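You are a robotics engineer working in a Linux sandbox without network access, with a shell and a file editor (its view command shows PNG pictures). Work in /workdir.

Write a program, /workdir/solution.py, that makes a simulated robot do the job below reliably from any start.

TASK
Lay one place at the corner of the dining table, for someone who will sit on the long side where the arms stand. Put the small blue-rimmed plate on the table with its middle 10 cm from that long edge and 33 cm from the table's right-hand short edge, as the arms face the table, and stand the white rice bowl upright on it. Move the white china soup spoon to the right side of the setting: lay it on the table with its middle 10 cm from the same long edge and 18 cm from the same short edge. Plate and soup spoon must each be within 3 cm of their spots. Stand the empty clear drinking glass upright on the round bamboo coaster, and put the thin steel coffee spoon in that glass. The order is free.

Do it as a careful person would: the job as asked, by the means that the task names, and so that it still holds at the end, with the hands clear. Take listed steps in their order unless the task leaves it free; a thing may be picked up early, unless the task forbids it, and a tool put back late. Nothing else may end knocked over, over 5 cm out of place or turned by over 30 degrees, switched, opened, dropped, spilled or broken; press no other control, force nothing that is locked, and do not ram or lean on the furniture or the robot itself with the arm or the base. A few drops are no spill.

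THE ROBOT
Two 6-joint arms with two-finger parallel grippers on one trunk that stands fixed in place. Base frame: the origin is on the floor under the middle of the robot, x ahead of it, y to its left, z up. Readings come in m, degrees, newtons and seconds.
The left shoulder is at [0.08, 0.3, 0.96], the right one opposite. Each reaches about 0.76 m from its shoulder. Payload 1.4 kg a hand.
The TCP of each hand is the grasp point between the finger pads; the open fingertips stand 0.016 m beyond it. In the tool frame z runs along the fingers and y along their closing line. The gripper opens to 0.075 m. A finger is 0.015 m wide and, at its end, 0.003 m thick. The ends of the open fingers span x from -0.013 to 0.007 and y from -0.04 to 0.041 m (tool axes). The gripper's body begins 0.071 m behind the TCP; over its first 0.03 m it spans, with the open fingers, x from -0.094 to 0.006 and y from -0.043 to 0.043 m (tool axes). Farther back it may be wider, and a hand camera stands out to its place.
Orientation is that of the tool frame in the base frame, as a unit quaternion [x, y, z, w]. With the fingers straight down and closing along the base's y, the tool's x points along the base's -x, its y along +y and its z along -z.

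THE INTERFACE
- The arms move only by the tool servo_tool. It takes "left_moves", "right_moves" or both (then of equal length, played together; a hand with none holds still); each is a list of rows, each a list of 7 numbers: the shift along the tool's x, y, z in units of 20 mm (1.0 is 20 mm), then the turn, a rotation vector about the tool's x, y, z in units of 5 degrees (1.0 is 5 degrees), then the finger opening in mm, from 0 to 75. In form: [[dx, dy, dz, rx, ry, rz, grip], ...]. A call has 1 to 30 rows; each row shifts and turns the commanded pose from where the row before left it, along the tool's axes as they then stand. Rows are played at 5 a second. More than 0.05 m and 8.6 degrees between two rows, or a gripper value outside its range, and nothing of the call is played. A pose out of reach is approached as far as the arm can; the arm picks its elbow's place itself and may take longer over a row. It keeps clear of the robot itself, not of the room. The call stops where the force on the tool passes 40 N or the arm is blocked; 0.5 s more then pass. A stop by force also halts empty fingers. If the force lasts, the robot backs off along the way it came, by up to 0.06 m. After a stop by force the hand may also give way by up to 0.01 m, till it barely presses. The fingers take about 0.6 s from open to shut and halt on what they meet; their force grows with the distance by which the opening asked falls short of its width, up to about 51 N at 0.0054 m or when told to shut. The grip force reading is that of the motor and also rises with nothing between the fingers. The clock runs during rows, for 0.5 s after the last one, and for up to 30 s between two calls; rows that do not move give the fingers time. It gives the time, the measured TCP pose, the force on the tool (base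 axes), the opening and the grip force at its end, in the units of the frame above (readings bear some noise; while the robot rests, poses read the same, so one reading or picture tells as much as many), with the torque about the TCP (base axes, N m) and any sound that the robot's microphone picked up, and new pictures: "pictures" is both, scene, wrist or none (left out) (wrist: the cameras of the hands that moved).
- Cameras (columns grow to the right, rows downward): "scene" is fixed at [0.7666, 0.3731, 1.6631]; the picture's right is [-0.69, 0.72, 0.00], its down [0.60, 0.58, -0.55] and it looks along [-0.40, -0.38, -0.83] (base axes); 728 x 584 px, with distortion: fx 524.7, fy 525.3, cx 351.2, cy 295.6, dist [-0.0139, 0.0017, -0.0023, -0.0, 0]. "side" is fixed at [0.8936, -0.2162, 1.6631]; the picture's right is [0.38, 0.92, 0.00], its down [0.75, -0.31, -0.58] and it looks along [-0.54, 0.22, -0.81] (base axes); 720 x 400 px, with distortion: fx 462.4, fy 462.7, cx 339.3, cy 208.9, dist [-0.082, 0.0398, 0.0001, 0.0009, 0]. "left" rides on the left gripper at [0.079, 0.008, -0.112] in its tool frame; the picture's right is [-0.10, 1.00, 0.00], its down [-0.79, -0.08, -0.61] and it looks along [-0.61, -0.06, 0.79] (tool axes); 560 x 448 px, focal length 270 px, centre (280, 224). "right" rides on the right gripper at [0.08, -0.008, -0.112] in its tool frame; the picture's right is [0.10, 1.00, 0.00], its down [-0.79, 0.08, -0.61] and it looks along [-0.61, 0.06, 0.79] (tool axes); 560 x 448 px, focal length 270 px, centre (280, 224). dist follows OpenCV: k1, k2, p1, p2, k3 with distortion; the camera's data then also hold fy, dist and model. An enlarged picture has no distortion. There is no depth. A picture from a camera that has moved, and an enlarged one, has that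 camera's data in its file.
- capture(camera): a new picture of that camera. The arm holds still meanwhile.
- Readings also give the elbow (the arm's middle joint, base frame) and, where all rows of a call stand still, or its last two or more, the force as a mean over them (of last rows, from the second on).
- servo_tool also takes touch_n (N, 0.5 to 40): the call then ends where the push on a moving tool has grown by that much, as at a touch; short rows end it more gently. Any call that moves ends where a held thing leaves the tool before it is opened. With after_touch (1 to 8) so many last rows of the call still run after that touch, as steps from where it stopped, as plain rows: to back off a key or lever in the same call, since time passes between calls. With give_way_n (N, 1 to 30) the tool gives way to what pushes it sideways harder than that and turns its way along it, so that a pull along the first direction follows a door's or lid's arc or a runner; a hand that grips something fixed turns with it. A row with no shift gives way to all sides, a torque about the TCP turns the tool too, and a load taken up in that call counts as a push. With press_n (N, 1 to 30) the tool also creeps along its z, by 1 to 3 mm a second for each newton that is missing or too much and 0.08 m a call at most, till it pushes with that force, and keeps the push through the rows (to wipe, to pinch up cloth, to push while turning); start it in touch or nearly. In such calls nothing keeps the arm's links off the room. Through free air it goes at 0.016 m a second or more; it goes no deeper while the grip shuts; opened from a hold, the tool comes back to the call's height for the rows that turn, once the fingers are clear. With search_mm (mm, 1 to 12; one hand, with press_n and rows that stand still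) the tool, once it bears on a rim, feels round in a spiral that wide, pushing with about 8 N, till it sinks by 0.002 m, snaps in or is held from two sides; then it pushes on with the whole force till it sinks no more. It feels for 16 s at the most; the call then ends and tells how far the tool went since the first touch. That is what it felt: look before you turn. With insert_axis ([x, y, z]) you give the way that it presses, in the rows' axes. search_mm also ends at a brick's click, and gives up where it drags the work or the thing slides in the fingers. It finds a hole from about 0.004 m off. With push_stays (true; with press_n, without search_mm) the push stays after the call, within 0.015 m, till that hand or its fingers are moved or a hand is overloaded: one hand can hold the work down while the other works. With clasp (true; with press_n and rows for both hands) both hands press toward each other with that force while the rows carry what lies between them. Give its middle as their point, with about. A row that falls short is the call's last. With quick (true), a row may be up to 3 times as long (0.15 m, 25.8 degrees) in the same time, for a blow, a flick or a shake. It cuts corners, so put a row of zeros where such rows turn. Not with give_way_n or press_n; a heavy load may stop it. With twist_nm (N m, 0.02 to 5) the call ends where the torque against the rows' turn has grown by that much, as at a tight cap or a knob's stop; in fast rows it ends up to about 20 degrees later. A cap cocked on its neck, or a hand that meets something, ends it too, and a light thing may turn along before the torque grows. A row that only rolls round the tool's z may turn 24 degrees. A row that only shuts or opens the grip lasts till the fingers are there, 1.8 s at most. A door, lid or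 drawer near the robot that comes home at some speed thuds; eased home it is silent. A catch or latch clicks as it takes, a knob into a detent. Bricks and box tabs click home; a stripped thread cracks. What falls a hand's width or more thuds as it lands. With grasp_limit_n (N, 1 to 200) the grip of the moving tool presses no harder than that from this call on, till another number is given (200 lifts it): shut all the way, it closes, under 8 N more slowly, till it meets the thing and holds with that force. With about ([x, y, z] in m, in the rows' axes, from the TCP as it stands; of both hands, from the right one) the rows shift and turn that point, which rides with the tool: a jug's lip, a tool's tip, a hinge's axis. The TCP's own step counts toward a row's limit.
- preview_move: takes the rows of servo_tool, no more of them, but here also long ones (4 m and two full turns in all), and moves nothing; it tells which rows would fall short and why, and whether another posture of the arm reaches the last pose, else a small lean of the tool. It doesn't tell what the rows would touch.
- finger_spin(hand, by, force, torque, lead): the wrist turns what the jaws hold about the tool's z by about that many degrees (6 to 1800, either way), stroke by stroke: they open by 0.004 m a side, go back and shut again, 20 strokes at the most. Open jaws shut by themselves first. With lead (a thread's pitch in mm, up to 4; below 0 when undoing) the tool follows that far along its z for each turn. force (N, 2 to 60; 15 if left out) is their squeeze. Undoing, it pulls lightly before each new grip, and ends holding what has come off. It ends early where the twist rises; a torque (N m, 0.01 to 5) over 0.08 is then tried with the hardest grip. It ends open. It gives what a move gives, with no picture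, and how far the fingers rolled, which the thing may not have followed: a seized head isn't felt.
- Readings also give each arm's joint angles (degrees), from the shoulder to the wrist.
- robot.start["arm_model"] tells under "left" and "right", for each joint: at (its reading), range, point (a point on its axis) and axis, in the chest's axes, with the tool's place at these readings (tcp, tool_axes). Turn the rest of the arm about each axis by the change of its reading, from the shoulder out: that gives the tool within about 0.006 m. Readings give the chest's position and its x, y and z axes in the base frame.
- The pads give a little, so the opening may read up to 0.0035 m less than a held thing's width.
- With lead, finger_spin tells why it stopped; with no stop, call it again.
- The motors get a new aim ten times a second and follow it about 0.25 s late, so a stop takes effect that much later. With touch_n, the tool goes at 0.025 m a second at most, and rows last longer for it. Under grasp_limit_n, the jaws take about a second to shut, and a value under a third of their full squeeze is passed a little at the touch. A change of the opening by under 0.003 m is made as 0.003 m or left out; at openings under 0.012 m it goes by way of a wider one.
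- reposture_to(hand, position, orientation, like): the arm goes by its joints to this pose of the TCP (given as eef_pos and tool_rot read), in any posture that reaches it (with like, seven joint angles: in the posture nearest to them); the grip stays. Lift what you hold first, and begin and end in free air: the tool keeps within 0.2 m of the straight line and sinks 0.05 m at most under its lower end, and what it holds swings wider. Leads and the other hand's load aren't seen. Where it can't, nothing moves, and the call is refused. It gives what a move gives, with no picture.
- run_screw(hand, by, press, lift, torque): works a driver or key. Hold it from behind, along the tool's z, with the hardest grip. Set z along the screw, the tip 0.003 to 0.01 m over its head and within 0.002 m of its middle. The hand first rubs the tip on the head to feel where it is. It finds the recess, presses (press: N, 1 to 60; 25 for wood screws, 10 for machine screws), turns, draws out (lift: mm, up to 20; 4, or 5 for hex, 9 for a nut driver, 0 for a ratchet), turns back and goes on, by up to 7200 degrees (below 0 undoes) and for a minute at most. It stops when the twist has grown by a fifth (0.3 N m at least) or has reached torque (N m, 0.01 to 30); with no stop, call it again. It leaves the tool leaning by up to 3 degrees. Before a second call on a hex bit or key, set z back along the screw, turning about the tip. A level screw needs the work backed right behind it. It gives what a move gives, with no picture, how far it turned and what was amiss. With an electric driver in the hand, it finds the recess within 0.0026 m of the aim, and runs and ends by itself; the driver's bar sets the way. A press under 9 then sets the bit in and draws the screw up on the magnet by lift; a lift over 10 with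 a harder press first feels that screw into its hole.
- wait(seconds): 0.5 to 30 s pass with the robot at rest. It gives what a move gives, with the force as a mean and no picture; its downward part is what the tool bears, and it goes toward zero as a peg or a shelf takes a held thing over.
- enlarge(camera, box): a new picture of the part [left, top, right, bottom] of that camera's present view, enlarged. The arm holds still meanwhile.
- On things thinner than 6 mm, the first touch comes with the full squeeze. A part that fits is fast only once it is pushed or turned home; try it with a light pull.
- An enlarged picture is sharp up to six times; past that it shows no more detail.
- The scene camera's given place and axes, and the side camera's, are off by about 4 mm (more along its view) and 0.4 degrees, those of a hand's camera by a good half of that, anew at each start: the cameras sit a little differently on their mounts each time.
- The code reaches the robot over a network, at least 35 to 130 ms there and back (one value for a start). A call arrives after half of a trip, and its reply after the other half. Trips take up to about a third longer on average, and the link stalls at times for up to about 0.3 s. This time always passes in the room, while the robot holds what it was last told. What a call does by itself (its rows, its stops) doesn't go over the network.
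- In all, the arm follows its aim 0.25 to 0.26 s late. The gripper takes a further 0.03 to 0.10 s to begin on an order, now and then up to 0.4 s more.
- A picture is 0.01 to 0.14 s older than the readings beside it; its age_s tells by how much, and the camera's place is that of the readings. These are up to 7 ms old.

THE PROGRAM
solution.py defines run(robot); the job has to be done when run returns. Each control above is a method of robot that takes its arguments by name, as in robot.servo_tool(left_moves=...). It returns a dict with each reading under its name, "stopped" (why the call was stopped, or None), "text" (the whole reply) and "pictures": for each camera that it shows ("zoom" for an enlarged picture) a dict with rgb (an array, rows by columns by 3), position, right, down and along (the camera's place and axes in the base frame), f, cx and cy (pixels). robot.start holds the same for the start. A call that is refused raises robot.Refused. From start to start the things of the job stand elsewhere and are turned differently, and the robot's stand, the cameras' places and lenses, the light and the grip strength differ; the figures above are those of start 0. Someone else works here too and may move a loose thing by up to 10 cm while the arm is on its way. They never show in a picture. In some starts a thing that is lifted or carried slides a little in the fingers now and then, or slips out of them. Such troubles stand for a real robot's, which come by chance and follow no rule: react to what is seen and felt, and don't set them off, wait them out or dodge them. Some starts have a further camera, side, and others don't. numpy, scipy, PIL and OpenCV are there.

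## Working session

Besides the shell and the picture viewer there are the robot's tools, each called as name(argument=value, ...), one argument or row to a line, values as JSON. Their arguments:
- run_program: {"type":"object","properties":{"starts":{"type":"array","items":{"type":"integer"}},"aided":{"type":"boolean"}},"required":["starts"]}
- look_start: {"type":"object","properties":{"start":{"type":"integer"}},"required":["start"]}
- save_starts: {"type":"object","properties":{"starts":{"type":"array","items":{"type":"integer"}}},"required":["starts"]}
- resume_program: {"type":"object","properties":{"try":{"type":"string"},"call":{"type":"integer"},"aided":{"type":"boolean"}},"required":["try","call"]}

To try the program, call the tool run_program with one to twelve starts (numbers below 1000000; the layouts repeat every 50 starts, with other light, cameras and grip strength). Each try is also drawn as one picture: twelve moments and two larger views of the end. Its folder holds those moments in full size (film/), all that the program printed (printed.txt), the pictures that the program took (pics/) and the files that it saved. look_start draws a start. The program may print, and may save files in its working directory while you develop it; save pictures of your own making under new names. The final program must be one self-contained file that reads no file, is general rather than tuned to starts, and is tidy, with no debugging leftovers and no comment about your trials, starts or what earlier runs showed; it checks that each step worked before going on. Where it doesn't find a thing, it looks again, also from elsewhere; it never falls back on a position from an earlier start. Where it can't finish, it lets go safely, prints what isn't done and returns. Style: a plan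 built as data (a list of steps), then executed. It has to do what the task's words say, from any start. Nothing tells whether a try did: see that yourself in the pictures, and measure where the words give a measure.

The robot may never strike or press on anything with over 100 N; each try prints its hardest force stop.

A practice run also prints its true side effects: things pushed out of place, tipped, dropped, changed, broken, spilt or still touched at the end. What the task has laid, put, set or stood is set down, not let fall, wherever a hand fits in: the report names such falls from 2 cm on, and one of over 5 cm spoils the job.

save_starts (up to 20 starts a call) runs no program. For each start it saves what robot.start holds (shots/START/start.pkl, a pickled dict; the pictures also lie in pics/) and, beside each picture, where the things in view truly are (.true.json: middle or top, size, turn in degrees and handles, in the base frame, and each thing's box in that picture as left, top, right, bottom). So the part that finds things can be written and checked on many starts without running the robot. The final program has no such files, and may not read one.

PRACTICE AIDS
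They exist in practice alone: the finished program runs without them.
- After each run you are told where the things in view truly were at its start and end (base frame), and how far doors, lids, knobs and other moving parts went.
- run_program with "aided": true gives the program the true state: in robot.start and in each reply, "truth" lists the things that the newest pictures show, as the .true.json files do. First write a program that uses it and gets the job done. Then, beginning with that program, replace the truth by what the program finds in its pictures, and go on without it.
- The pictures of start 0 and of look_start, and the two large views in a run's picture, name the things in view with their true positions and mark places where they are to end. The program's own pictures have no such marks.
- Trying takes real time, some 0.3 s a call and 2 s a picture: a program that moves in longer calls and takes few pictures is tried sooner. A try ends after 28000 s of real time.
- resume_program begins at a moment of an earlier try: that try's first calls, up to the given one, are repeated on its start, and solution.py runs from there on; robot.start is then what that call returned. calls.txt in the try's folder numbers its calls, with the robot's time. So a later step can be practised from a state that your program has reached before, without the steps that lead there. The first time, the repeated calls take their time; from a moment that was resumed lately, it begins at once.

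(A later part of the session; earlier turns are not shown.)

```bash
cd /workdir && cat parts/4_linkage.py parts/5_hand.py parts/6_arm.py parts/7_scene.py
```

```text
# ---------------------------------------------------------------------------------------------
# An arm's joints. Their angles are in radians.
# ---------------------------------------------------------------------------------------------

JOINTS = [0, 1, 3, 4, 5, 6]
LEAST_BEND = np.radians(12)
# The beam that the arms stand on: its middle, from the chest, and half its size.
BEAM_MIDDLE, BEAM_HALF = np.array([0.04, 0, -0.128]), np.array([0.121, 0.43, 0.03])


def spin(axis, angles):
    return rotation(np.asarray(angles)[..., None] * axis)


def turned(rotations, vectors):
    return (rotations @ vectors[..., None])[..., 0]


def angle_about(axis, a, b):
    return np.arctan2(np.cross(a, b) @ axis, (a * b).sum(-1) - (a @ axis) * (b @ axis))


class Linkage:
    """The arm as its motors know it: a yaw joint, three pitch joints, wrist yaw and roll."""

    def __init__(self, model, chest):
        self.axes = unit(np.array(model["axis"])[JOINTS]) @ chest[:3, :3].T
        self.points = place(chest, np.array(model["point"])[JOINTS])
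        self.home = np.radians(model["at"])[JOINTS]
        self.limits = np.radians(model["range"])[JOINTS].T
        self.tcp = chest @ pose(model["tcp"], nearest_rotation(np.transpose(model["tool_axes"])))
        self.bend = angle_about(self.axes[1], *np.diff(self.points[1:4], axis=0))
        self.limits[0, 2] = max(self.limits[0, 2], self.home[2] - self.bend + LEAST_BEND)
        self.beam = chest[:3, 3] + BEAM_MIDDLE
        # What could meet the beam (link, point, room it needs): the wrist, the camera and the gripper's body.
        on_hand = place(self.tcp, np.array([(0.08, 0, -0.112), (-0.094, 0.043, -0.1), (-0.094, -0.043, -0.1)]))
        self.bulges = [(2, self.points[3], 0.052), (3, self.points[4], 0.068), *zip([5] * 3, on_hand, (0.04, 0.02, 0.02))]

    def motions(self, angles):
        """How each link has moved from its home."""
        turns = rotation((angles - self.home)[..., None] * self.axes)
        own = pose(self.points - turned(turns, self.points), turns)
        return list(itertools.accumulate(np.moveaxis(own, -3, 0), np.matmul))

    def tool(self, angles):
        return self.motions(angles)[-1] @ self.tcp

    def solve(self, tools):
        """The joint angles for the tool poses; for one out of reach, the elbow is past its limit."""
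        (yaw, pitch, _, _, swing, roll), (base, shoulder, elbow, hinge, _, hub) = self.axes, self.points
        wrist = hub + roll * ((self.points[4] - hub) @ roll)
        motion = tools @ inverse(self.tcp)
        reach = place(motion, wrist[None])[..., 0, :] - base
        yawed = angle_about(yaw, wrist - base, reach)
        back = spin(yaw, -yawed)
        rest = back @ motion[..., :3, :3]
        fingers = rest @ roll
        pitched = angle_about(pitch, swing, np.cross(pitch, fingers) * (swing @ np.cross(pitch, roll)))
        swung = angle_about(swing, roll, turned(spin(pitch, -pitched), fingers))
        rolled = angle_about(roll, swing, spin(swing, -swung) @ spin(pitch, -pitched) @ rest @ swing)
        span = turned(back, reach) + base - spin(pitch, pitched) @ (wrist - hinge) - shoulder
        upper, fore = elbow - shoulder, hinge - elbow
        cosine = (length(span) ** 2 - upper @ upper - fore @ fore) / (2 * length(upper) * length(fore))
        bent = np.arccos(np.clip(cosine, -1, 1)) - self.bend
        raised = angle_about(pitch, upper + spin(pitch, bent) @ fore, span)
        return self.home + np.stack([yawed, raised, bent, pitched - raised - bent, swung, rolled], -1)

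    def margin(self, angles):
        """How far the joints can turn before they meet their limits, or the arm the beam."""
        margin = np.minimum(angles - self.limits[0], self.limits[1] - angles).min(-1)
        motions = self.motions(angles)
        for link, point, room in self.bulges:
            outside = np.abs(place(motions[link], point[None])[..., 0, :] - self.beam) - BEAM_HALF
            margin = np.minimum(margin, (length(np.maximum(outside, 0)) - room) / 0.15)
        return margin

    def levers(self, angles, point):
        """The torque on each joint for each newton that weighs on the point of the tool."""
        motions = np.stack(self.motions(angles), -3)
        axes = turned(motions[..., :3, :3], self.axes)
        hubs = turned(motions[..., :3, :3], self.points) + motions[..., :3, 3]
        return np.cross(axes, place(self.tool(angles), point[None]) - hubs) @ -UP


# ---------------------------------------------------------------------------------------------
# The hand's shape, in the tool frame
# ---------------------------------------------------------------------------------------------

FULLY_OPEN = 0.075
FINGERTIP = 0.016
# Cross-sections of a finger: (z, x of its slanted back, thickness). Its front is at x = 0.005.
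FINGER = np.array([(FINGERTIP, -0.004, 0.003), (0.004, -0.016, 0.005), (-0.013, -0.029, 0.009),
                   (-0.035, -0.047, 0.018), (-0.057, -0.090, 0.024), (-0.068, -0.090, 0.025)])
FINGER_FRONT = 0.005
BODY = lattice(np.linspace(-0.094, 0.006, 5), np.linspace(-0.043, 0.043, 5), [-0.071, -0.101])
# An open fingertip as the hand's camera sees it.
FINGER_OUTLINE = polyline([(-0.033, 0, -0.019), (-0.016, 0, 0.004), (-0.004, 0, 0.0145), (0.005, 0.0017, 0.0153),
                           (0.005, 0.0035, 0.0113), (0.005, 0.009, -0.013), (0.005, 0.0185, -0.035)],
                          0.002) + [0, FULLY_OPEN / 2, 0]
FINGERS = Shape([Stroke(FINGER_OUTLINE[::-1], "grey"), Stroke(FINGER_OUTLINE * [1, -1, 1], "grey")], 0, None)


def finger_points(opening):
    """Points along the edges of the two fingers."""
    edges = [polyline([(x, y, z) for x, y, z in np.broadcast(back, side, FINGER[:, 0])], 0.012)
             for back in (FINGER_FRONT, FINGER[:, 1]) for side in (0, FINGER[:, 2])]
    finger = np.vstack(edges) + [0, opening / 2, 0]
    return finger, finger * [1, -1, 1]


def balls(points, radius):
    return np.c_[points, np.broadcast_to(radius, len(points))]


def hand_balls(opening, camera):
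    """Balls (x, y, z, radius) that outline the fingers, the body, the wrist and the camera."""
    return np.vstack([
        balls(np.vstack([*finger_points(opening), BODY]), 0),
        balls(lattice([-0.044], [0], np.arange(-0.12, -0.23, -0.025)), 0.036),
        balls(polyline([(0, 0, camera[2]), camera], 0.015), 0.008),
        balls([camera], 0.02)])


def fit_mount(view):
    """The camera's true place on the hand, from a view of the open fingers in the tool frame."""
    shifts = lattice(*[np.arange(-4, 5)] * 3) * [1, 1, 2] @ view.pose[:3, :3].T
    fingers = best_fit(FINGERS, [view], pose(), lambda at, step: shifted(at, shifts * step), (0.0012, 0.0005, 0.0002))
    return inverse(fingers) @ view.pose


# ---------------------------------------------------------------------------------------------
# Moving an arm, and learning from its camera where the hand truly is
# ---------------------------------------------------------------------------------------------

FRICTION = np.radians([0.32, 0.67, 0.45, 0.36, 0.35, 0.33])    # how far a joint stays behind its aim
BACKLASH = np.radians([0.09, 0.04, 0.03, 0.02, 0.05, 0.03])    # the part of that which no reading shows
STIFFNESS = np.array([80, 80, 80, 10, 10, 10])                 # N m a radian
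# Likely size of an arm's errors: joint offsets, place and turn of its base and of its camera.
ERROR_SIZES = np.r_[np.radians([1, 1, 1, 2.5, 2.5, 2.5]), [0.008] * 3, [0.012] * 3, [0.0007] * 3, [0.005] * 3]
UNEXPLAINED = np.diag([0.0008] * 3 + [0.002] * 3) ** 2
SLOW, STEADY, BRISK = 0.008, 0.018, 0.03                       # metres a row
ROWS_A_CALL = 30


@dataclass
class Load:
    """What a hand is at: the thing, the grip's number, the hand's pose in the thing's frame, where
    the thing came from, how much of its weight the hand bears and how often it was to be put aside."""
    name: str
    grip: int
    hand: np.ndarray
    origin: np.ndarray
    weight: float = 0.0
    attempts: int = 0


class Arm:
    """Takes and gives true poses of the hand in the table frame."""

    def __init__(self, robot, side, to_table):
        start = robot.start
        self.robot, self.side, self.to_table = robot, side, to_table
        chest = to_table @ pose(start["chest position"], np.transpose(start["chest axes"]))
        self.linkage = Linkage(start["arm_model"][side], chest)
        self.base = self.linkage.points[0]
        self.opening, self.load = FULLY_OPEN, None
        self.lead, self.sag = np.zeros(6), np.zeros(6)
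        self.note(start)
        self.aim = self.angles

        picture = start["pictures"][side]
        self.mount = fit_mount(View(picture, inverse(self.linkage.tool(self.angles)) @ to_table @ camera_pose(picture)))
        self.errors, self.doubt = np.zeros(len(ERROR_SIZES)), np.diag(ERROR_SIZES ** 2)
        # The readings have the fingertips' place nearly right, however far off their direction is.
        slopes = self.slopes(self.hand_at)[:3]
        self.doubt -= self.doubt @ slopes.T @ inverse(slopes @ self.doubt @ slopes.T + 0.008 ** 2 * np.eye(3)) \
            @ slopes @ self.doubt

    def note(self, reply):
        tool = pose(reply[f"{self.side}_eef_pos"], Rotation.from_quat(reply[f"{self.side}_tool_rot"]).as_matrix())
        self.angles = self.linkage.solve(self.to_table @ tool) - BACKLASH * self.lead / FRICTION
        self.width = reply[f"{self.side}_gripper_width"]

    def footing(self, errors):
        return nudged(pose(self.base), errors[..., 6:12]) @ pose(-self.base)

    def hand_at(self, angles, errors=None):
        errors = self.errors if errors is None else errors
        return self.footing(errors) @ self.linkage.tool(angles + errors[..., :6])

    def camera_at(self, angles, errors):
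        return self.hand_at(angles, errors) @ nudged(pose(), errors[..., 12:]) @ self.mount

    def slopes(self, pose_at):
        """How the pose changes with each of the errors."""
        trials = self.errors + 1e-5 * np.eye(len(self.errors))
        return difference(pose_at(self.angles, self.errors), pose_at(self.angles, trials)).T / 1e-5

    @property
    def hand(self):
        return self.hand_at(self.angles)

    def angles_for(self, hands):
        return self.linkage.solve(inverse(self.footing(self.errors)) @ hands) - self.errors[:6]

    def margin(self, hands):
        return self.linkage.margin(self.angles_for(hands))

    def balls(self, opening):
        return hand_balls(opening, self.mount[:3, 3])

    def look(self):
        """A view from the hand. Its fit to the tile joints corrects the arm's errors (a Kalman step)."""
        picture = self.robot.capture(camera=self.side)["pictures"][self.side]
        view = View(picture, self.camera_at(self.angles, self.errors))
        for part in (*finger_points(self.width), BODY):
            view.hide(place(self.hand, part))
        slopes = self.slopes(self.camera_at)
        spread = slopes @ self.doubt @ slopes.T + UNEXPLAINED
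        change, remaining, fitting = register(view, spread, 0.6)
        if fitting >= 20:
            gain = self.doubt @ slopes.T @ inverse(spread)
            self.errors = self.errors + gain @ change
            self.doubt = self.doubt - gain @ (spread - remaining) @ gain.T
            view.pose = nudged(view.pose, change)
        return view

    def levers(self, angles):
        centre = place(inverse(self.load.hand), SHAPES[self.load.name].level / 2 * UP[None])[0]
        return self.linkage.levers(angles, centre)

    def droop(self, angles):
        """How far the weight in the hand pulls each joint from its aim."""
        return self.load.weight * self.levers(angles) / STIFFNESS if self.load else np.zeros(6)

    def send(self, rows, **options):
        reply = self.robot.servo_tool(**{f"{self.side}_moves": rows.tolist()}, **options)
        self.note(reply)
        if reply["stopped"]:
            self.aim, self.lead, self.sag = self.angles, np.zeros(6), np.zeros(6)
            raise Trouble(reply["stopped"])
        if any("out of reach" in key for key in reply):
            self.aim = self.angles + self.lead + self.sag - self.droop(self.angles)
            raise Trouble(f"the {self.side} arm has fallen short")

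    def play(self, aims, pace):
        """Moves the aim through the joint angles, easing in and out."""
        aims = np.vstack([self.aim, aims])
        tools = self.linkage.tool(aims)
        changes = difference(tools[:-1], tools[1:])
        effort = np.r_[0, np.cumsum(np.maximum(length(changes[:, :3]), 0.25 * length(changes[:, 3:])) / pace + 1e-9)]
        count = int(np.ceil(effort[-1])) + 2
        speeds = np.minimum(np.minimum(np.arange(count), np.arange(count)[::-1]) + 1, 3)
        marks = np.r_[0, np.cumsum(speeds)] / speeds.sum() * effort[-1]
        tools = self.linkage.tool(np.transpose([np.interp(marks, effort, joint) for joint in aims.T]))
        steps = difference(pose(), inverse(tools[:-1]) @ tools[1:])
        rows = np.c_[steps[:, :3] / 0.02, np.degrees(steps[:, 3:]) / 5, np.full(count, 1000 * self.opening)]
        for first in range(0, count, ROWS_A_CALL):
            self.send(rows[first:first + ROWS_A_CALL])
        self.aim = aims[-1]

    def follow(self, path, pace):
        """Takes the arm along the joint angles, aiming each joint ahead by its friction."""
        leads = []
        for change in np.diff(path, axis=0, prepend=self.angles[None]):
            self.lead = np.clip(self.lead + 20 * change, -FRICTION, FRICTION)
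            leads.append(self.lead)
        self.play(path + leads + self.sag - self.droop(path), pace)

    def path(self, start, goal, bulge=np.zeros(3)):
        """Joint angles that take the hand along a line or a bow; what is level stays so."""
        ends = self.angles_for(np.array([start, goal]))
        change = difference(start, goal)
        count = int((length(change[:3]) + 2 * length(bulge)) / 0.009 + np.abs(ends[1] - ends[0]).max() / 0.06) + 2
        phase = np.linspace(0, np.pi, count + 1)[:, None]
        share = (1 - np.cos(phase)) / 2
        axes = self.hand_at(ends[0] + share * (ends[1] - ends[0]))[:, :3, :3]
        if start[2, :3] @ goal[2, :3] > np.cos(np.radians(12)):
            upward = unit(start[2, :3] + share * (goal - start)[2, :3])
            axes = rotation(np.cross(turned(axes, upward), UP)) @ axes
        return self.angles_for(pose(start[:3, 3] + share * change[:3] + np.sin(phase) * bulge, axes))

    def go(self, goal, pace=SLOW):
        path = self.path(self.hand, goal)
        if self.linkage.margin(path[-1]) < 0:
            raise Trouble(f"the {self.side} arm does not reach")
        self.follow(path[1:], pace)

    def settle(self, goal, within=0.0025):
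        """Brings the hand to the goal in free air, making up for what still holds it off."""
        for _ in range(3):
            miss = difference(self.hand, goal)
            if length(miss[:3]) < within and length(miss[3:]) < np.radians(1.5):
                return
            lag = self.aim - self.angles - self.lead - self.sag + self.droop(self.angles)
            self.sag = self.sag + 0.6 * lag
            self.go(goal)

    def press(self, depth):
        """Aims the load lower, the way that the soft joints give, so that it is not dragged along
        what it stands on. Tells how far it has sunk."""
        before, levers = self.angles, self.levers(self.angles)
        give = levers / STIFFNESS
        self.follow((before + depth * give / (levers @ give))[None], SLOW)
        return levers @ (self.angles - before)

    def relax(self):
        """Stops pushing, and carrying weight, without moving."""
        self.lead, self.sag = np.zeros(6), np.zeros(6)
        self.play(self.angles, SLOW)

    def grip(self, opening, **options):
        self.opening = opening
        self.send(np.array([[0] * 6 + [1000 * opening]] * 2, float), **options)


# ---------------------------------------------------------------------------------------------
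# What is known about the table
# ---------------------------------------------------------------------------------------------

SUPPORTS = {"glass": "coaster", "bowl": "plate"}
FARTHEST_SHIFT = 0.13
# Obstacles are upright cylinders (x, y, radius, top). Beyond the coaster, the table is
# taken by other things, and farther back by tall ones.
TABLE = np.array([(0, 0, 9, 0)])
FAR_SIDE = np.array([(9.297, 0.4, 9, 0.07), (9.42, 0.4, 9, 0.25)])
ANYTHING = np.array([(0, 0, 9, GLASS_RIM + COASTER_TOP)])


def columns(name, where):
    own = SHAPES[name].columns
    tops = place(where, own[:, [0, 1, 3]])
    return np.c_[tops[:, :2], own[:, 2], tops[:, 2]]


def apart(a, b):
    return length((a - b)[..., :2, 3])


def surroundings(where, reach):
    return where[:3, 3] + lattice([-reach, reach], [-reach, reach], [0, 0.1])


class Scene:
    """The arms, the fixed cameras and the things' poses, all in the table frame."""

    def __init__(self, robot):
        self.robot = robot
        pictures = {name: picture for name, picture in robot.start["pictures"].items() if name in ("scene", "side")}
        corner = find_corner([View(picture, camera_pose(picture)) for picture in pictures.values()])
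        self.cameras = fixed_views(pictures, corner)
        self.arms = [Arm(robot, side, pose([*-corner, -TABLE_HEIGHT])) for side in ("left", "right")]
        self.things, self.tries = {}, Counter()

    def zoom(self, points=lattice([-0.01, 0.33], [-0.01, 0.78], [0, 0.1])):
        """New views from the fixed cameras, enlarged to just hold the points."""
        views = []
        for name, camera in self.cameras.items():
            pixels, size = camera.pixels(points), np.array(camera.clear.shape[::-1])
            low, high = np.clip(pixels.min(0), 0, size - 40), np.clip(pixels.max(0), 40, size)
            box = [int(value) for value in (*low, *high)]
            views.append(View(self.robot.enlarge(camera=name, box=box)["pictures"]["zoom"], camera.pose))
        return views

    def obstacles(self, *without):
        """The room that the other things take. A spoon that stands in the glass goes with it."""
        return np.vstack([FAR_SIDE] + [columns(name, where) for name, where in self.things.items()
                                       if name not in without and not (on_end(where) and "glass" in without)])

    def forget(self, name):
        self.things = {other: where for other, where in self.things.items()
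                       if other != name and not (on_end(where) and name == "glass")}

    def grounded(self, name, where):
        """The pose at the height of what lies under it."""
        support = SUPPORTS.get(name)
        on_it = support in self.things and apart(where, self.things[support]) < SHAPES[support].columns[0, 2]
        return pose([*where[:2, 3], SHAPES[support].floor if on_it else 0], where[:3, :3])

    def shows(self, name, views):
        """Whether one of the views shows the thing where it should be."""
        return sighting(SHAPES[name], views, self.things[name]) is not None

    def confirm(self, name, views):
        """The same, and the thing's pose is refined."""
        where = sighting(SHAPES[name], views, self.things[name])
        if where is not None:
            self.things[name] = self.grounded(name, where)
        return where is not None

    def find(self, name, views):
        """The pose at which the views agree in showing the thing, or None."""
        shape = SHAPES[name]
        alike = [where for other, where in self.things.items() if other != name and not SHAPES[other].round]
        guesses = proposals(shape, views, 0, 6)
        if name in SUPPORTS:
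            guesses += proposals(shape, views, SHAPES[SUPPORTS[name]].floor, 3)
        best, most = None, 0
        for guess in guesses:
            where = refine(shape, views, self.grounded(name, guess))
            scores = evidence(shape, views, where)
            if not shape.round and any(apart(where, other) < 0.025 for other in alike):
                continue
            if sum(scores) > most and np.mean(scores[:2]) > shape.sure + 0.17 and np.mean(scores) > 0.8 * shape.sure:
                best, most = where, sum(scores)
        return best

    def seek_missing(self, views):
        for name in SHAPES:
            if name in self.things:
                continue
            where = self.find(name, views)
            if where is None and name == "coffee spoon" and "glass" in self.things:
                where = self.find_in_glass(views)
            if where is not None:
                self.things[name] = where

    def notice_moves(self, views):
        """Raises Trouble if the views show a thing in a new place. A hidden one counts as unmoved."""
        for name, before in list(self.things.items()):
            if on_end(before) or self.confirm(name, views):
                continue
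            where = self.find(name, views)
            if where is not None and apart(where, before) < FARTHEST_SHIFT:
                self.things[name] = where
                raise Trouble(f"the {name} has been moved")

    def find_in_glass(self, views):
        """The pose at which the views show the coffee spoon leaning in the glass, or None."""
        score, handle = leaning_match(views, pose(self.things["glass"][:3, 3]))
        return handle @ pose(0.075 * UP, turn("y", 90)) if score > HANDLE.sure else None
```

```bash
cd /workdir && cat parts/8_planner.py parts/9_job.py
```

```text
# ---------------------------------------------------------------------------------------------
# Choosing grips and routes
# ---------------------------------------------------------------------------------------------

@dataclass
class Grips:
    """The ways to hold a thing: poses of the hand in the thing's frame, each with its way out."""
    hands: np.ndarray
    exits: np.ndarray
    costs: np.ndarray
    opening: float               # on the way in and out
    widths: tuple                # the least and the most that the opening reads on the thing
    squeeze: float
    weight: float
    press: float = 0.0           # how far the hand aims lower, so that its tips surely touch the table


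def round_the_body():
    tilts = np.arange(35, 66, 5)
    hands = pose([-0.008, 0, 0.042], aimed(0, tilts))
    return hands, -0.07 * hands[:, :3, 2], np.abs(tilts - 48) / 30


def by_the_wall(point, slope, leans, way_out):
    """One finger on each face of the wall at -x, whose slope is given from the vertical."""
    leans, rolls = lattice(leans, [-90, 90]).T
    square = aimed(0, slope, rolls)
    return pose(point, square @ turn("y", -leans)) @ pose([0.004, 0, 0]), -way_out * square[:, :3, 2], np.abs(leans) / 40


def by_the_handle(points, tips):
    """Across a handle, at the first of the points if possible, with the fingertips at a height over the table."""
    choices, leans, ends = lattice(np.arange(len(points)), np.arange(-30, 56, 5), [0, 180]).T
    points, axes = np.array(points)[choices], aimed(ends, leans)
    beyond = (points[:, 2] - tips - FINGER_FRONT * np.abs(np.sin(np.radians(leans)))) / np.cos(np.radians(leans))
    hands = pose(points + (beyond - FINGERTIP)[:, None] * axes[:, :3, 2], axes)
    return hands, np.tile(0.045 * UP, (len(hands), 1)), (leans / 50) ** 2 + 2 * choices


GRIPS = {
    "glass": Grips(*round_the_body(), FULLY_OPEN, (0.055, 0.0735), 25, 1.8),
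    "plate": Grips(*by_the_wall([-0.0735, 0, 0.0185], 62, [0], 0.05), 0.015, (0.0005, 0.012), 200, 2.2),
    "bowl": Grips(*by_the_wall([-0.048, 0, 0.042], 20, np.arange(-15, 46, 15), 0.05), 0.024, (0.0005, 0.014), 200, 1.5),
    "soup spoon": Grips(*by_the_handle([(-0.012, 0, 0.013), (-0.04, 0, 0.006)], 0.003), 0.03, (0.004, 0.02), 200, 0.3),
    "coffee spoon": Grips(*by_the_handle([(-0.037, 0, 0.006), (0.01, 0, 0.008)], 0), 0.026, (0.001, 0.013), 200, 0.2, 0.003),
}
HOVER = 0.025
LEAST_GAP, EASY_GAP = 0.004, 0.02
LEAST_MARGIN, EASY_MARGIN = np.radians(3), np.radians(18)


@dataclass
class Places:
    """Poses that would do for a thing, what each costs, what it then stands on or in, and from
    how high it comes down."""
    poses: np.ndarray
    costs: np.ndarray
    support: str = None
    drop: float = HOVER


@dataclass
class Move:
    """One taking and putting: the grip's number, and the thing's poses."""
    cost: float
    name: str
    arm: Arm
    grip: int
    source: np.ndarray
    target: np.ndarray
    places: Places


def thing_balls(name):
    own = SHAPES[name].columns
    if not SHAPES[name].round:
        return np.c_[own[:, :2], own[:, 3] - 0.002, np.minimum(own[:, 2], 0.012)]
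    radius, top = own[0, 2:]
    foot = SHAPES[name].foot
    return balls(np.vstack([ring(radius, top, 24), ring((radius + foot) / 2, top / 2, 24), ring(foot, 0, 16),
                            ring(foot / 2, 0, 8)]), 0)


def gaps(body, poses, obstacles):
    """The room between the balls and each obstacle (first axis), for each of the body's poses."""
    x, y, z = np.moveaxis(place(poses, body[:, :3]).astype(np.float32), -1, 0)
    rooms = []
    for at_x, at_y, radius, top in obstacles.astype(np.float32):
        aside = np.sqrt((x - at_x) ** 2 + (y - at_y) ** 2) - radius
        rooms.append((np.maximum(aside, z - top) - body[:, 3]).min(-1))
    return np.array(rooms)


def gap(body, poses, obstacles):
    return gaps(body, poses, obstacles).min(0)


def penalty(value, least, easy):
    """Nothing from easy on, growing to 3 at least, and endless below that."""
    return np.where(value < least, np.inf, 3 * np.clip((easy - value) / (easy - least), 0, 1) ** 2)


def hold_costs(arm, name, poses, rise, obstacles):
    """For the thing at each pose and each grip: the cost of being there, of the way out and of rising."""
    grips = GRIPS[name]
    hands = poses[:, None] @ grips.hands
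    exits = turned(poses[:, None, :3, :3], grips.exits)
    stations = np.stack([hands, shifted(hands, exits / 2), shifted(hands, exits), shifted(hands, rise * UP)], 2)
    angles = arm.angles_for(stations.reshape(-1, 4, 4)).reshape(stations.shape[:3] + (6,))
    costs = penalty(arm.linkage.margin(angles).min(-1), LEAST_MARGIN, EASY_MARGIN)
    costs += 0.5 * (angles[..., 0, 4] - np.pi / 2) ** 2
    body = arm.balls(grips.opening)
    behind_fingers = body[body[:, 2] < FINGER[-2, 0]]
    usable = np.argwhere(np.isfinite(costs))
    for batch in np.array_split(usable, len(usable) // 300 + 1):
        index = tuple(batch.T)
        room = np.minimum(gap(body, stations[index], obstacles), gap(behind_fingers, stations[index], TABLE))
        costs[index] += penalty(room.min(-1), LEAST_GAP, EASY_GAP)
    return costs


def put_costs(scene, arm, name, places, ignored=()):
    room = gap(thing_balls(name), places.poses, scene.obstacles(name, places.support, *ignored))
    costs = hold_costs(arm, name, places.poses, places.drop, scene.obstacles(name, *ignored))
    return costs + (places.costs + penalty(room, LEAST_GAP, EASY_GAP / 2))[:, None]


def turned_about(where, headings):
    return where @ pose(rotation=turn("z", np.asarray(headings, float)))


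def best_move(scene, name, places, ignored=()):
    """The cheapest way for one hand to take the thing to one of the places, or None."""
    sources = turned_about(scene.things[name], np.arange(0, 360, 6) if SHAPES[name].round else [0])
    moves = []
    for arm in scene.arms:
        take = hold_costs(arm, name, sources, HOVER, scene.obstacles(name, *ignored))
        put = put_costs(scene, arm, name, places, ignored)
        totals = take.min(0) + put.min(0) + GRIPS[name].costs
        grip = np.argmin(totals + [0.3 * scene.tries[name, arm.side, k] for k in range(len(totals))])
        moves.append(Move(totals[grip], name, arm, grip, sources[take[:, grip].argmin()],
                          places.poses[put[:, grip].argmin()], places))
    best = min(moves, key=lambda move: move.cost)
    return best if np.isfinite(best.cost) else None


def spare_places(scene, name, own):
    """The thing's own place and free ones on the table, the nearer to that the cheaper."""
    x, y, headings = lattice([0.09, 0.13], np.arange(0.09, 0.66, 0.04), np.arange(0, 360, 20)).T
    poses = pose(np.c_[x, y, np.zeros(len(x))], turn("z", headings))
    poses = np.vstack([own[None], poses[gap(thing_balls(name), poses, scene.obstacles(name)) > EASY_GAP]])
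    return Places(poses, 2 * apart(poses, own))


def plan_move(scene, name, places):
    """The next move that brings the thing to the places: straight there, or by a spare place."""
    direct = best_move(scene, name, places)
    if direct and direct.cost < 3.5:
        return direct
    spare = spare_places(scene, name, scene.things[name])
    onward = np.min([hold_costs(arm, name, spare.poses, HOVER, scene.obstacles(name)) + GRIPS[name].costs
                     + put_costs(scene, arm, name, places).min(0) for arm in scene.arms], axis=(0, 2))
    spare.costs = spare.costs + onward + 1
    moves = [move for move in (direct, best_move(scene, name, spare)) if move]
    return min(moves, key=lambda move: move.cost, default=None)


def clear_the_way(scene, name, places):
    """A move that takes aside the thing which keeps the named one from the places, or None."""
    for other, where in scene.things.items():
        if other in (name, places.support) or other not in GRIPS or on_end(where):
            continue
        wanted = best_move(scene, name, places, (other,))
        if wanted:
            spare = spare_places(scene, other, where)
            room = np.minimum(apart(spare.poses, wanted.source), apart(spare.poses, wanted.target))
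            spare.costs = spare.costs + penalty(room, 0.15, 0.25)
            move = best_move(scene, other, spare)
            if move:
                return move
    return None


def route(arm, goal, obstacles):
    """Legs of joint angles to the goal: as low and straight as leaves enough room."""
    start, body = arm.hand, arm.balls(arm.opening)
    if arm.load:
        held = thing_balls(arm.load.name)
        body = np.vstack([body, balls(place(inverse(arm.load.hand), held[:, :3]), held[:, 3])])
    obstacles = np.vstack([obstacles, TABLE])
    at_ends = gaps(body, np.array([start, goal]), obstacles).min(1) - 0.002
    wanted, needed = np.minimum(at_ends, 0.015 if arm.load else 0.03), np.minimum(at_ends, LEAST_GAP)
    sideways, inward = unit(np.cross((goal - start)[:3, 3], UP)), unit((arm.base - start[:3, 3]) * [1, 1, 0])
    options = lattice([0, 0.015, 0.03, 0.05, 0.07, 0.1, 0.14, 0.2], np.arange(-0.15, 0.151, 0.03), [0, 0.07])
    best, least_lack = None, np.inf
    for rise, bow, pull in options[np.argsort(np.abs(options) @ [5, 1, 2], kind="stable")]:
        height = min(start[2, 3], goal[2, 3]) + rise
        up, over = (shifted(end, max(0, height - end[2, 3]) * UP) for end in (start, goal))
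        legs = [arm.path(*leg) for leg in ((start, up), (up, over, bow * sideways + pull * inward), (over, goal))
                if not np.allclose(*leg[:2])]
        angles = np.vstack(legs or [arm.angles])
        least_margin = min(np.radians(2), arm.linkage.margin(angles[[0, -1]]).min() - 1e-3)
        if arm.linkage.margin(angles).min() < least_margin:
            continue
        room = gaps(body, arm.hand_at(angles), obstacles).min(1)
        lack = (wanted - room).max()
        if lack <= 0:
            return legs
        if lack < least_lack and (room >= needed).all():
            best, least_lack = legs, lack
    if best is None:
        raise Trouble(f"no clear way for the {arm.side} hand")
    return best


# ---------------------------------------------------------------------------------------------
# Handling the things
# ---------------------------------------------------------------------------------------------

# Where the hands look from (x, y, azimuth, tilt): at first, and if that has not been enough.
LOOKOUTS = [{"left": [(0.03, 0.6, -10, 20), (0.06, 0.48, -35, 50)], "right": [(0.03, 0.1, 10, 20), (0.06, 0.24, 35, 50)]},
            {"left": [(0.1, 0.68, 0, 35), (0, 0.46, -30, 25)], "right": [(0.1, 0.06, 10, 35), (0, 0.26, 30, 25)]}]
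EMPTY = 0.0005
MOST_TRIES = 7


def travel(arm, goal, obstacles, pace=BRISK):
    for leg in route(arm, goal, obstacles):
        arm.follow(leg[1:], pace)


def park(scene, arm):
    """Takes the open hand up and out of the cameras' way."""
    outward = 22 if arm.side == "left" else -22
    goal = pose(arm.base + turn("z", outward) @ [0.27, 0, 0.1], aimed(outward, 20))
    if length((arm.hand - goal)[:3, 3]) < 0.02:
        return
    rises = shifted(arm.hand, np.outer(np.arange(0.13 - arm.hand[2, 3], 0.005, -0.01), UP))
    rises = [rise for rise in rises if arm.margin(rise) > 0]
    if rises:
        arm.go(rises[0], STEADY)
    arm.opening = FULLY_OPEN
    travel(arm, goal, np.vstack([scene.obstacles(), ANYTHING]))


def look_from_above(scene, arm, lookouts):
    views = []
    for x, y, azimuth, tilt in lookouts:
        travel(arm, pose([x, y, 0.19], aimed(azimuth, tilt)), np.vstack([scene.obstacles(), ANYTHING]))
        views.append(arm.look())
    park(scene, arm)
    return views


def survey(scene):
    """Sees whether all things are where they should be, and seeks those that are not."""
    views = scene.zoom()
    for name, where in list(scene.things.items()):
        if not on_end(where) and not scene.confirm(name, views):
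            scene.forget(name)
    from_hands = []
    for lookouts in LOOKOUTS:
        if len(scene.things) < len(SHAPES):
            from_hands += [view for arm in scene.arms for view in look_from_above(scene, arm, lookouts[arm.side])]
            scene.seek_missing(scene.zoom() + from_hands)


def feel_hold(arm):
    if arm.width < GRIPS[arm.load.name].widths[0]:
        raise Trouble(f"the {arm.load.name} has slipped from the hand")


def follow_slide(scene, arm):
    """Looks whether the load has slid between the fingers. If it has, the hand makes up for it."""
    feel_hold(arm)
    views = [arm.look()], scene.zoom()
    expected, grip = arm.hand @ inverse(arm.load.hand), slid_grip(arm.load.name, views, arm.hand, arm.load.hand)
    if grip is not None:
        arm.load.hand = grip
        arm.go(expected @ grip)
    return grip is not None


def take(scene, move):
    arm, name, grips = move.arm, move.name, GRIPS[move.name]
    grip, way_out = grips.hands[move.grip], grips.exits[move.grip]
    scene.tries.update([name, (name, arm.side, move.grip)])
    arm.grip(grips.opening)
    travel(arm, move.source @ shifted(grip, way_out), scene.obstacles())
    if not scene.confirm(name, [arm.look()] + scene.zoom(surroundings(move.source, 0.1))):
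        raise Trouble(f"the {name} is no longer in its place")
    source = pose(scene.things[name][:3, 3], (move.source if SHAPES[name].round else scene.things[name])[:3, :3])
    arm.load = Load(name, move.grip, grip, source)
    near = source @ shifted(grip, 0.6 * way_out)
    arm.go(near)
    arm.settle(near)
    if not scene.shows(name, [arm.look()]) and not scene.shows(name, scene.zoom(surroundings(source, 0.1))):
        raise Trouble(f"the {name} is no longer in its place")
    arm.go(shifted(source @ grip, -grips.press * UP))
    arm.grip(0, grasp_limit_n=grips.squeeze)
    scene.forget(name)
    if not grips.widths[0] <= arm.width <= grips.widths[1]:
        raise Trouble(f"the fingers have not closed on the {name} as they should")
    arm.load.weight = grips.weight
    above = shifted(source @ grip, HOVER * UP)
    arm.go(above)
    arm.settle(above, 0.004)
    follow_slide(scene, arm)


def let_go(arm):
    """Opens the hand and backs it away from the thing."""
    grips, load = GRIPS[arm.load.name], arm.load
    arm.relax()
    arm.grip(grips.opening)
    arm.load = None
    arm.go(shifted(arm.hand, (arm.hand @ inverse(load.hand))[:3, :3] @ grips.exits[load.grip]))


def set_down(scene, arm, target):
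    """Lowers the thing until it sinks no more, and lets it go."""
    arm.go(shifted(target @ arm.load.hand, -0.002 * UP))
    for _ in range(6):
        if arm.press(0.01) < 0.0055:
            break
    if not on_end(target):
        scene.things[arm.load.name] = target
    let_go(arm)


def carry(scene, arm, goal):
    """Takes the load to the pose stretch by stretch, and by a new route after a slide."""
    for _ in range(5):
        legs = route(arm, goal @ arm.load.hand, scene.obstacles())
        for stretch in (part for leg in legs for part in np.array_split(leg[1:], len(leg) // 25 + 1)):
            arm.follow(stretch, STEADY)
            if follow_slide(scene, arm):
                break
        else:
            return
    raise Trouble(f"the {arm.load.name} keeps sliding in the hand")


def put(scene, arm, target, drop):
    above = shifted(target, drop * UP)
    carry(scene, arm, above)
    scene.notice_moves(scene.zoom())
    arm.settle(above @ arm.load.hand)
    feel_hold(arm)
    set_down(scene, arm, target)


def put_aside(scene, arm):
    """Puts the load on a free place or, if that has failed twice, straight down."""
    load = arm.load
    load.attempts += 1
    if load.attempts <= 2:
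        places = spare_places(scene, load.name, load.origin)
        put(scene, arm, places.poses[put_costs(scene, arm, load.name, places)[:, load.grip].argmin()], places.drop)
    else:
        below = shifted(arm.hand @ inverse(load.hand), np.outer(np.arange(0, -0.4, -0.002), UP))
        room = gap(thing_balls(load.name), below, np.vstack([scene.obstacles(), TABLE]))
        set_down(scene, arm, below[np.argmax(room < 0.002)])


def free_hand(scene, arm):
    if arm.load and arm.load.weight and arm.width > EMPTY:
        put_aside(scene, arm)
    elif arm.load:
        let_go(arm)
    park(scene, arm)


# ---------------------------------------------------------------------------------------------
# The plan
# ---------------------------------------------------------------------------------------------

@dataclass
class Lay:
    """Lay the thing on the table with its middle at the spot, pointing away from the edge."""
    name: str
    spot: tuple
    support = None

    def __str__(self):
        return f"lay the {self.name} {100 * self.spot[0]:.0f} cm and {100 * self.spot[1]:.0f} cm from the edges"

    def places(self, scene):
        headings = np.arange(-180, 180, 6)
        costs = np.zeros(len(headings)) if SHAPES[self.name].round else np.abs(headings) / 60
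        return Places(turned_about(pose([*self.spot, 0]), headings), costs)

    def holds(self, scene):
        return apart(scene.things[self.name], pose([*self.spot, 0])) < 0.018


@dataclass
class Stand:
    """Stand the thing upright in the middle of the support."""
    name: str
    support: str

    def __str__(self):
        return f"stand the {self.name} on the {self.support}"

    def places(self, scene):
        middle = pose([*scene.things[self.support][:2, 3], SHAPES[self.support].floor])
        return Places(turned_about(middle, np.arange(0, 360, 6)), np.zeros(60), self.support)

    def holds(self, scene):
        return apart(scene.things[self.name], scene.things[self.support]) < 0.013


@dataclass
class Insert:
    """Put the spoon into the support, its bowl down and its handle leaning away from the hand."""
    name: str
    support: str

    def __str__(self):
        return f"put the {self.name} in the {self.support}"

    def places(self, scene):
        headings, leans = lattice(np.arange(0, 360, 6), [-12, -6, 0, 6, 12]).T
        tips = np.c_[-0.04 * np.sin(np.radians(leans)), np.zeros(len(leans)), np.full(len(leans), GLASS_FLOOR)]
        poses = turned_about(pose(scene.things[self.support][:3, 3]), headings) \
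            @ pose(tips, turn("y", 90 + leans) @ turn("x", 180)) @ pose([-0.075, 0, -0.003])
        return Places(poses, (12 - leans) / 20, self.support, GLASS_RIM - GLASS_FLOOR + 0.035)

    def holds(self, scene):
        return on_end(scene.things[self.name])


PLAN = [
    Stand("glass", "coaster"),
    Insert("coffee spoon", "glass"),
    Lay("soup spoon", (0.10, 0.18)),
    Lay("plate", (0.10, 0.33)),
    Stand("bowl", "plate"),
]


def in_view(scene, step):
    return all(name in scene.things for name in (step.name, step.support) if name)


def open_steps(scene):
    return [step for step in PLAN if not (in_view(scene, step) and step.holds(scene))]


def next_move(scene):
    """The move for the first open step that can be done, else one that makes room for a step."""
    steps = open_steps(scene)
    ready = [step for step in steps if in_view(scene, step) and scene.tries[step.name] < MOST_TRIES
             and step.support not in [other.name for other in steps]]
    moves = (planner(scene, step.name, step.places(scene)) for planner in (plan_move, clear_the_way) for step in ready)
    return next(filter(None, moves), None)


def run(robot):
    scene = Scene(robot)
    for rounds_left in range(25, -3, -1):
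        try:
            for arm in scene.arms:
                free_hand(scene, arm)
            survey(scene)
            move = next_move(scene) if rounds_left > 0 else None
            if move is None:
                break
            take(scene, move)
            put(scene, move.arm, move.target, move.places.drop)
        except (Trouble, robot.Refused) as trouble:
            print(trouble)
    print("\n".join(f"Not done: {step}" for step in open_steps(scene)) or "The place is laid.")
```

```bash
cd /workdir && cat dev/x_log.py dev/show.py dev/rep.py dev/build.py dev/ed.py; ls runs | tail -30
```

```text
# ---- development logging (not part of the final program)
import pickle, sys, time, traceback
np.set_printoptions(precision=1, suppress=True, linewidth=220)
NAMES = {'plate':'small plate','bowl':'child rice bowl','coaster':'bamboo coaster','glass':'juice glass','soup spoon':'china spoon','coffee spoon':'coffee spoon'}
LOG = dict(views=[], sends=[], truth={}, n=0, t=0, corner=None, scene=None)
OUT = open('log.txt', 'w'); _print = print
def say(*a): _print(f"[{LOG['n']:3d} {LOG['t']:5.1f}]", *a, file=OUT, flush=True)
def callers(): return '<'.join([f.name for f in traceback.extract_stack()[::-1] if f.name not in ('callers', '_sent', 'send', 'play', 'follow', 'call', '_send', '_init', 'wrapped', '_look', '_zoom', '_follow', '_confirm', '_find', '_take', '<lambda>', '<listcomp>')][:3])
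class Spy:
    def __init__(s, robot): s._r = robot; s.start = robot.start; s.Refused = robot.Refused; s.take(robot.start)
    def take(s, r):
        LOG['t'] = r.get('t', LOG['t']); LOG['last'] = r
        th = r.get('truth') or []
        if isinstance(th, dict): th = th.get('things', [])
        for t in th:
            if t['name'] == 'garlic clove': continue
            if t['name'] == 'tea cup': t = dict(t, name=f"tea cup {round(t['yaw'] / 40)}")
            old = LOG['truth'].get(t['name']); LOG['truth'][t['name']] = dict(t, n=LOG['n'])
            held = [NAMES[a.load.name] for a in LOG['scene'].arms if a.load] if LOG['scene'] else []
            if old and t['name'] not in held and 'centre' in t and length(np.array(t['centre']) - old['centre']) > .004: say('MOVED', t['name'], f"since {old['n']}", (np.array(t['centre']) - old['centre']) * 1e3, 'yaw', old['yaw'], t['yaw'], 'tilt', t['tilt'])
        if r.get('stopped'): say('STOPPED', r['stopped'])
    def __getattr__(s, k):
        def call(**a):
            LOG['n'] += 1; r = getattr(s._r, k)(**a); s.take(r); return r
        return call
def true(name):
    t = LOG['truth'].get(NAMES[name])
    if not t or LOG['corner'] is None: return ''
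    return f"true@{t['n']} {(np.array(t['centre']) - [*LOG['corner'], .76]) * 1e3} yaw {t['yaw']} tilt {t['tilt']} foot {(t['foot_top_z'][0]-.76)*1e3:.0f}"
def keep(tag, views):
    sc = LOG['scene']
    for v in views:
        LOG['views'].append(dict(tag=tag, n=LOG['n'], jpg=cv2.imencode('.png', v.rgb.astype(np.uint8))[1], pose=v.pose, focal=v.focal, centre=v.centre, clear=cv2.imencode('.png', v.clear.astype(np.uint8))[1],
            things=dict(sc.things) if sc else {}, truth=dict(LOG['truth']), hands={a.side: (a.hand, a.load and (a.load.name, a.load.hand), a.width) for a in sc.arms} if sc else {}))
def wrap(cls, name, after):
    f = getattr(cls, name) if cls else globals()[name]
    def wrapped(*a, **k):
        r = f(*a, **k); after(r, *a, **k); return r
    if cls: setattr(cls, name, wrapped)
    else: globals()[name] = wrapped
def _corner(r, *a):
    t = LOG['truth'].get('bamboo coaster'); LOG['corner'] = np.round(np.array(t['centre'][:2]) - [.24, .36], 2) if t else r; say('corner', r * 1e3, LOG['corner'] * 1e3)
wrap(None, 'find_corner', _corner)
wrap(Scene, '__init__', lambda r, s, *a: LOG.update(scene=s))
def _follow(r, a, path, pace):
    miss = difference(a.hand_at(path[-1]), a.hand); f = LOG['last']
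    LOG['sends'].append(dict(side=a.side, who=callers(), aim=a.aim, q=a.angles, lead=a.lead, sag=a.sag, droop=a.droop(a.angles), load=a.load and a.load.name, weight=a.load and a.load.weight, goal=path[-1], n=LOG['n']))
    say(a.side[0], callers(), 'at', a.hand[:3, 3] * 1e3, 'miss', miss[:3] * 1e3, np.degrees(miss[3:]), f'w {a.width*1e3:.1f}', 'F', f[a.side + '_ft_force'], *[f[k] for k in f if 'sound' in k or 'heard' in k])
wrap(Arm, 'follow', _follow)
wrap(Arm, 'grip', lambda r, a, o, **k: say(a.side[0], 'grip', o, f'w {a.width*1e3:.1f}', 'N', LOG['last'][a.side + '_gripper_force'], 'at', a.hand[:3, 3] * 1e3))
def _reg(r, *a): LOG['reg'] = r
wrap(None, 'register', _reg)
def _look(v, a):
    c, C, n = LOG['reg']; say(a.side[0], 'look', n, 'change', c[:3] * 1e3, np.degrees(c[3:]), 'sd', np.sqrt(np.diag(C))[:3] * 1e3); keep('look ' + callers(), [v])
wrap(Arm, 'look', _look)
wrap(Scene, 'zoom', lambda r, s, *a: keep('zoom ' + callers(), r))
def _refine(r, shape, views, start, *a): LOG['refined'] = r
wrap(None, 'refine', _refine)
def _confirm(ok, s, n, views):
    w = LOG['refined']; say('   confirm', callers(), n, 'OK' if ok else 'NO', w[:3, 3] * 1e3, f'{heading(w[:3, 0]):.0f}', np.round([np.ravel(match(SHAPES[n], v, w[None])) for v in views], 2).tolist(), true(n))
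wrap(Scene, 'confirm', _confirm); wrap(Scene, 'shows', _confirm)
def _find(w, s, n, views):
    if w is None: say('   find', n, None, true(n))
    else: say('   find', n, w[:3, 3] * 1e3, f'{heading(w[:3, 0]):.0f}', np.round(evidence(SHAPES[n], views, w), 2).tolist(), true(n))
wrap(Scene, 'find', _find)
wrap(None, 'leaning_match', lambda r, *a: say('   leaning', f'{r[0]:.2f}', f'heading {heading(-r[1][:3, 2]):.0f} tilt {np.degrees(np.arcsin(r[1][2, 2])):.0f}', true('coffee spoon')))
def print(*a, **k):
    if not k: say('PRINT', *a); _print(f"[{LOG['n']}]", *a)
    else: _print(*a, **k)
def _plan(m, s, name, pl):
    if m: say('PLAN', name, m.arm.side, f'cost {m.cost:.1f}', 'direct' if m.places is pl else 'RELAY', 'q', np.degrees(m.arm.angles_for(m.source @ GRIPS[name].hands[m.grip])), '->', np.degrees(m.arm.angles_for(m.target @ GRIPS[name].hands[m.grip])))
    else: say('PLAN', name, None)
wrap(None, 'plan_move', _plan)
_take = take
def take(scene, move):
    if move.name == 'coffee spoon' and not LOG.get('empty') and EMPTY_LOOKS:
        LOG['empty'] = 1; V = [v for a in scene.arms for v in look_from_above(scene, a, LOOKOUTS[0][a.side])]; scene.find_in_glass(scene.zoom() + V)
    _take(scene, move)
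EMPTY_LOOKS = False
wrap(Arm, 'press', lambda r, a, d: say('   sank', f'{r*1e3:.1f}'))
HH = {'plate':.0113,'bowl':.028,'glass':.0427,'soup spoon':.009,'coffee spoon':.005}
def inhand(a):
    t = LOG['truth'].get(NAMES[a.load.name])
    if not t or LOG['corner'] is None: return np.zeros(3), -1
    c = np.array(t['centre']) - [*LOG['corner'], .76]
    return (place(inverse(a.hand), c[None])[0] - place(inverse(a.load.hand), HH[a.load.name] * UP[None])[0]) * 1e3, t['n']
def _sent(r, a, rows, **k):
    if not (a.load and a.load.weight) or 'let_go' in callers(): LOG['off'] = np.zeros(3); return
    d, n = inhand(a)
    if n == LOG['n'] and length(d - LOG.get('off', 0)) > 7: say('TRUESLIDE', a.load.name, callers(), d, f'w {a.width*1e3:.1f}', true(a.load.name)); LOG['off'] = d
wrap(Arm, 'send', _sent)
def _agree(r, *a): LOG['agree'] = r
wrap(None, 'agreement', _agree)
_fs = follow_slide
def follow_slide(scene, arm):
    before = inhand(arm)[0]; r = _fs(scene, arm); after = inhand(arm)[0]; LOG['off'] = after
    say('SLIDE' if r else '   firm', arm.load.name, before, '->', after, f"best {LOG['agree'].max():.2f}"); return r
_run = run
def run(robot):
    try: _run(Spy(robot))
    finally: pickle.dump({k: LOG[k] for k in ('views', 'sends', 'corner')}, open('log.pkl', 'wb'))
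import sys,pickle; sys.path.insert(0,'/workdir/dev')
import lib
from core import *
def load(run):
    D=pickle.load(open(f'/workdir/runs/{run}/log.pkl','rb'))
    for e in D['views']:
        v=View.__new__(View); v.pose,v.focal,v.centre=e['pose'],e['focal'],e['centre']
        v.rgb=cv2.imdecode(e['jpg'],1).astype(np.float32); v.clear=cv2.imdecode(e['clear'],0).astype(np.float32); v._edges={}; e['view']=v
    return D
def draw(im,v,name,where,col,k=1):
    sh=SHAPES[name]
    if sh.faces_camera: where=where@pose(rotation=turn('z',heading(place(inverse(where),v.pose[None,:3,3])[0])))
    for st in sh.outline:
        for p in v.pixels(place(where,st.points))[::2]: cv2.circle(im,tuple(np.clip((p+.5)*k-.5,-9e3,9e3).round().astype(int).tolist()),1,col,-1)
def overlay(e,w=560):
    v=e['view']; k=w/v.rgb.shape[1]; im=cv2.resize(v.rgb,None,fx=k,fy=k,interpolation=cv2.INTER_AREA).astype(np.uint8)
    for n,where in e['things'].items(): draw(im,v,n,where,(0,255,0),k)
    for h,(T,ld,w) in e['hands'].items():
        if ld: draw(im,v,ld[0],T@inverse(ld[1]),(255,0,0),k)
    cv2.putText(im,f"{e['n']} {e['tag'][:14]}",(5,18),0,.55,(255,255,0),2)
    return im
if __name__=='__main__':
    D=load(sys.argv[1]); f=sys.argv[2].split(',')
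    E=[e for e in D['views'] if any((x.isdigit() and int(x)==e['n']) or (not x.isdigit() and e['tag'].startswith(x)) for x in f)]
    lib.save('g.png',lib.grid([overlay(e,int(sys.argv[4]) if len(sys.argv)>4 else 560) for e in E],int(sys.argv[3]) if len(sys.argv)>3 else 3))
"""compact report: python dev/rep.py RUN..."""
import sys,glob,re; sys.path.insert(0,'/workdir/dev')
import pickle
from core import *
np.set_printoptions(precision=0,suppress=True,linewidth=200)
N={'plate':'small plate','bowl':'child rice bowl','coaster':'bamboo coaster','glass':'juice glass','soup spoon':'china spoon','coffee spoon':'coffee spoon'}
H={'plate':.0113,'bowl':.028,'glass':.0427,'soup spoon':.009,'coffee spoon':.005}
def f(v): return '('+' '.join(f'{x:.0f}' for x in v)+')'
def report(run):
    D=pickle.load(open(run+'/log.pkl','rb')); c=np.r_[D['corner'],.76]; out=[]
    puts=[e for e in D['views'] if e['tag'].startswith('zoom') and e['tag'].startswith('zoom put')]
    for e in {e['n']:e for e in puts}.values():
        for side,(T,ld,w) in e['hands'].items():
            if not ld: continue
            t=e['truth'][N[ld[0]]]; pred=place(T@inverse(ld[1]),H[ld[0]]*UP[None])[0]; d=np.array(t['centre'])-c-pred
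            fw=unit(np.r_[(pred-T[:3,3])[:2] if ld[0]!='coffee spoon' else T[:2,2],0]); B=np.array([fw,np.cross(UP,fw),UP])
            sd=[s for s in D['sends'] if s['n']>e['n'] and s['n']<e['n']+12 and s['who'].startswith('press')]
            nxt=[o for o in D['views'] if o['n']>e['n']+3 and 'survey' in o['tag']]
            end=np.array(nxt[0]['truth'][N[ld[0]]]['centre'])-c-pred if nxt else np.zeros(3)
            tilt=np.degrees(np.arccos((T@inverse(ld[1]))[2,2]))
            out.append(f"{ld[0][:2]} {side[0]} w{w*1e3:.0f} in{f(B@d*1e3)} t{t['tilt']} n{len(sd)} end{f((B@end*1e3)[:2])}")
    lean=[l.split('leaning')[1][:5] for l in open(run+'/log.txt') if 'leaning' in l]
    print(run.split('/')[-1],' | '.join(out),'lean',*lean)
    for l in open(run+'/log.txt'):
        if re.search('PRINT|SLIDE|MOVED| NO |None',l) and 'notice' not in l and 'laid' not in l and 'find coffee spoon None' not in l and ' confirm ' not in l: print('     ',re.sub(' +',' ',l.strip())[:170])
for a in sys.argv[1:]:
    for run in sorted(glob.glob(f'/workdir/runs/{a}*'),key=lambda r:int(r.split('start')[-1])): report(run)
import glob,sys
src=''.join(open(f).read() for f in sorted(glob.glob('/workdir/parts/[0-9]*.py')))
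open('/workdir/dev/core.py','w').write(src)
if len(sys.argv)>1:
    extra=''.join(open(f).read() for f in sys.argv[1:] if f!='final')
    open('/workdir/solution.py','w').write(src+extra)
def sub(p,*pairs):
    p='/workdir/'+p; s=open(p).read()
    for a,b in pairs:
        assert a in s,(p,a); s=s.replace(a,b)
    open(p,'w').write(s)
def cut(p,start,end,new=''):
    p='/workdir/'+p; s=open(p).read(); a=s.index(start); b=s.index(end,a) if end else len(s)
    open(p,'w').write(s[:a]+new+s[b:])
015_start31
016_start27
017_start27
018_start27
019_start20
019_start27
019_start29
019_start30
019_start32
019_start33
019_start34
019_start7
020_start1027
020_start35
020_start36
020_start37
020_start38
020_start39
021_start10031
021_start11037
021_start12001
021_start2003
021_start3005
021_start39
021_start4009
021_start5011
021_start6014
021_start7018
021_start8022
021_start9025
```

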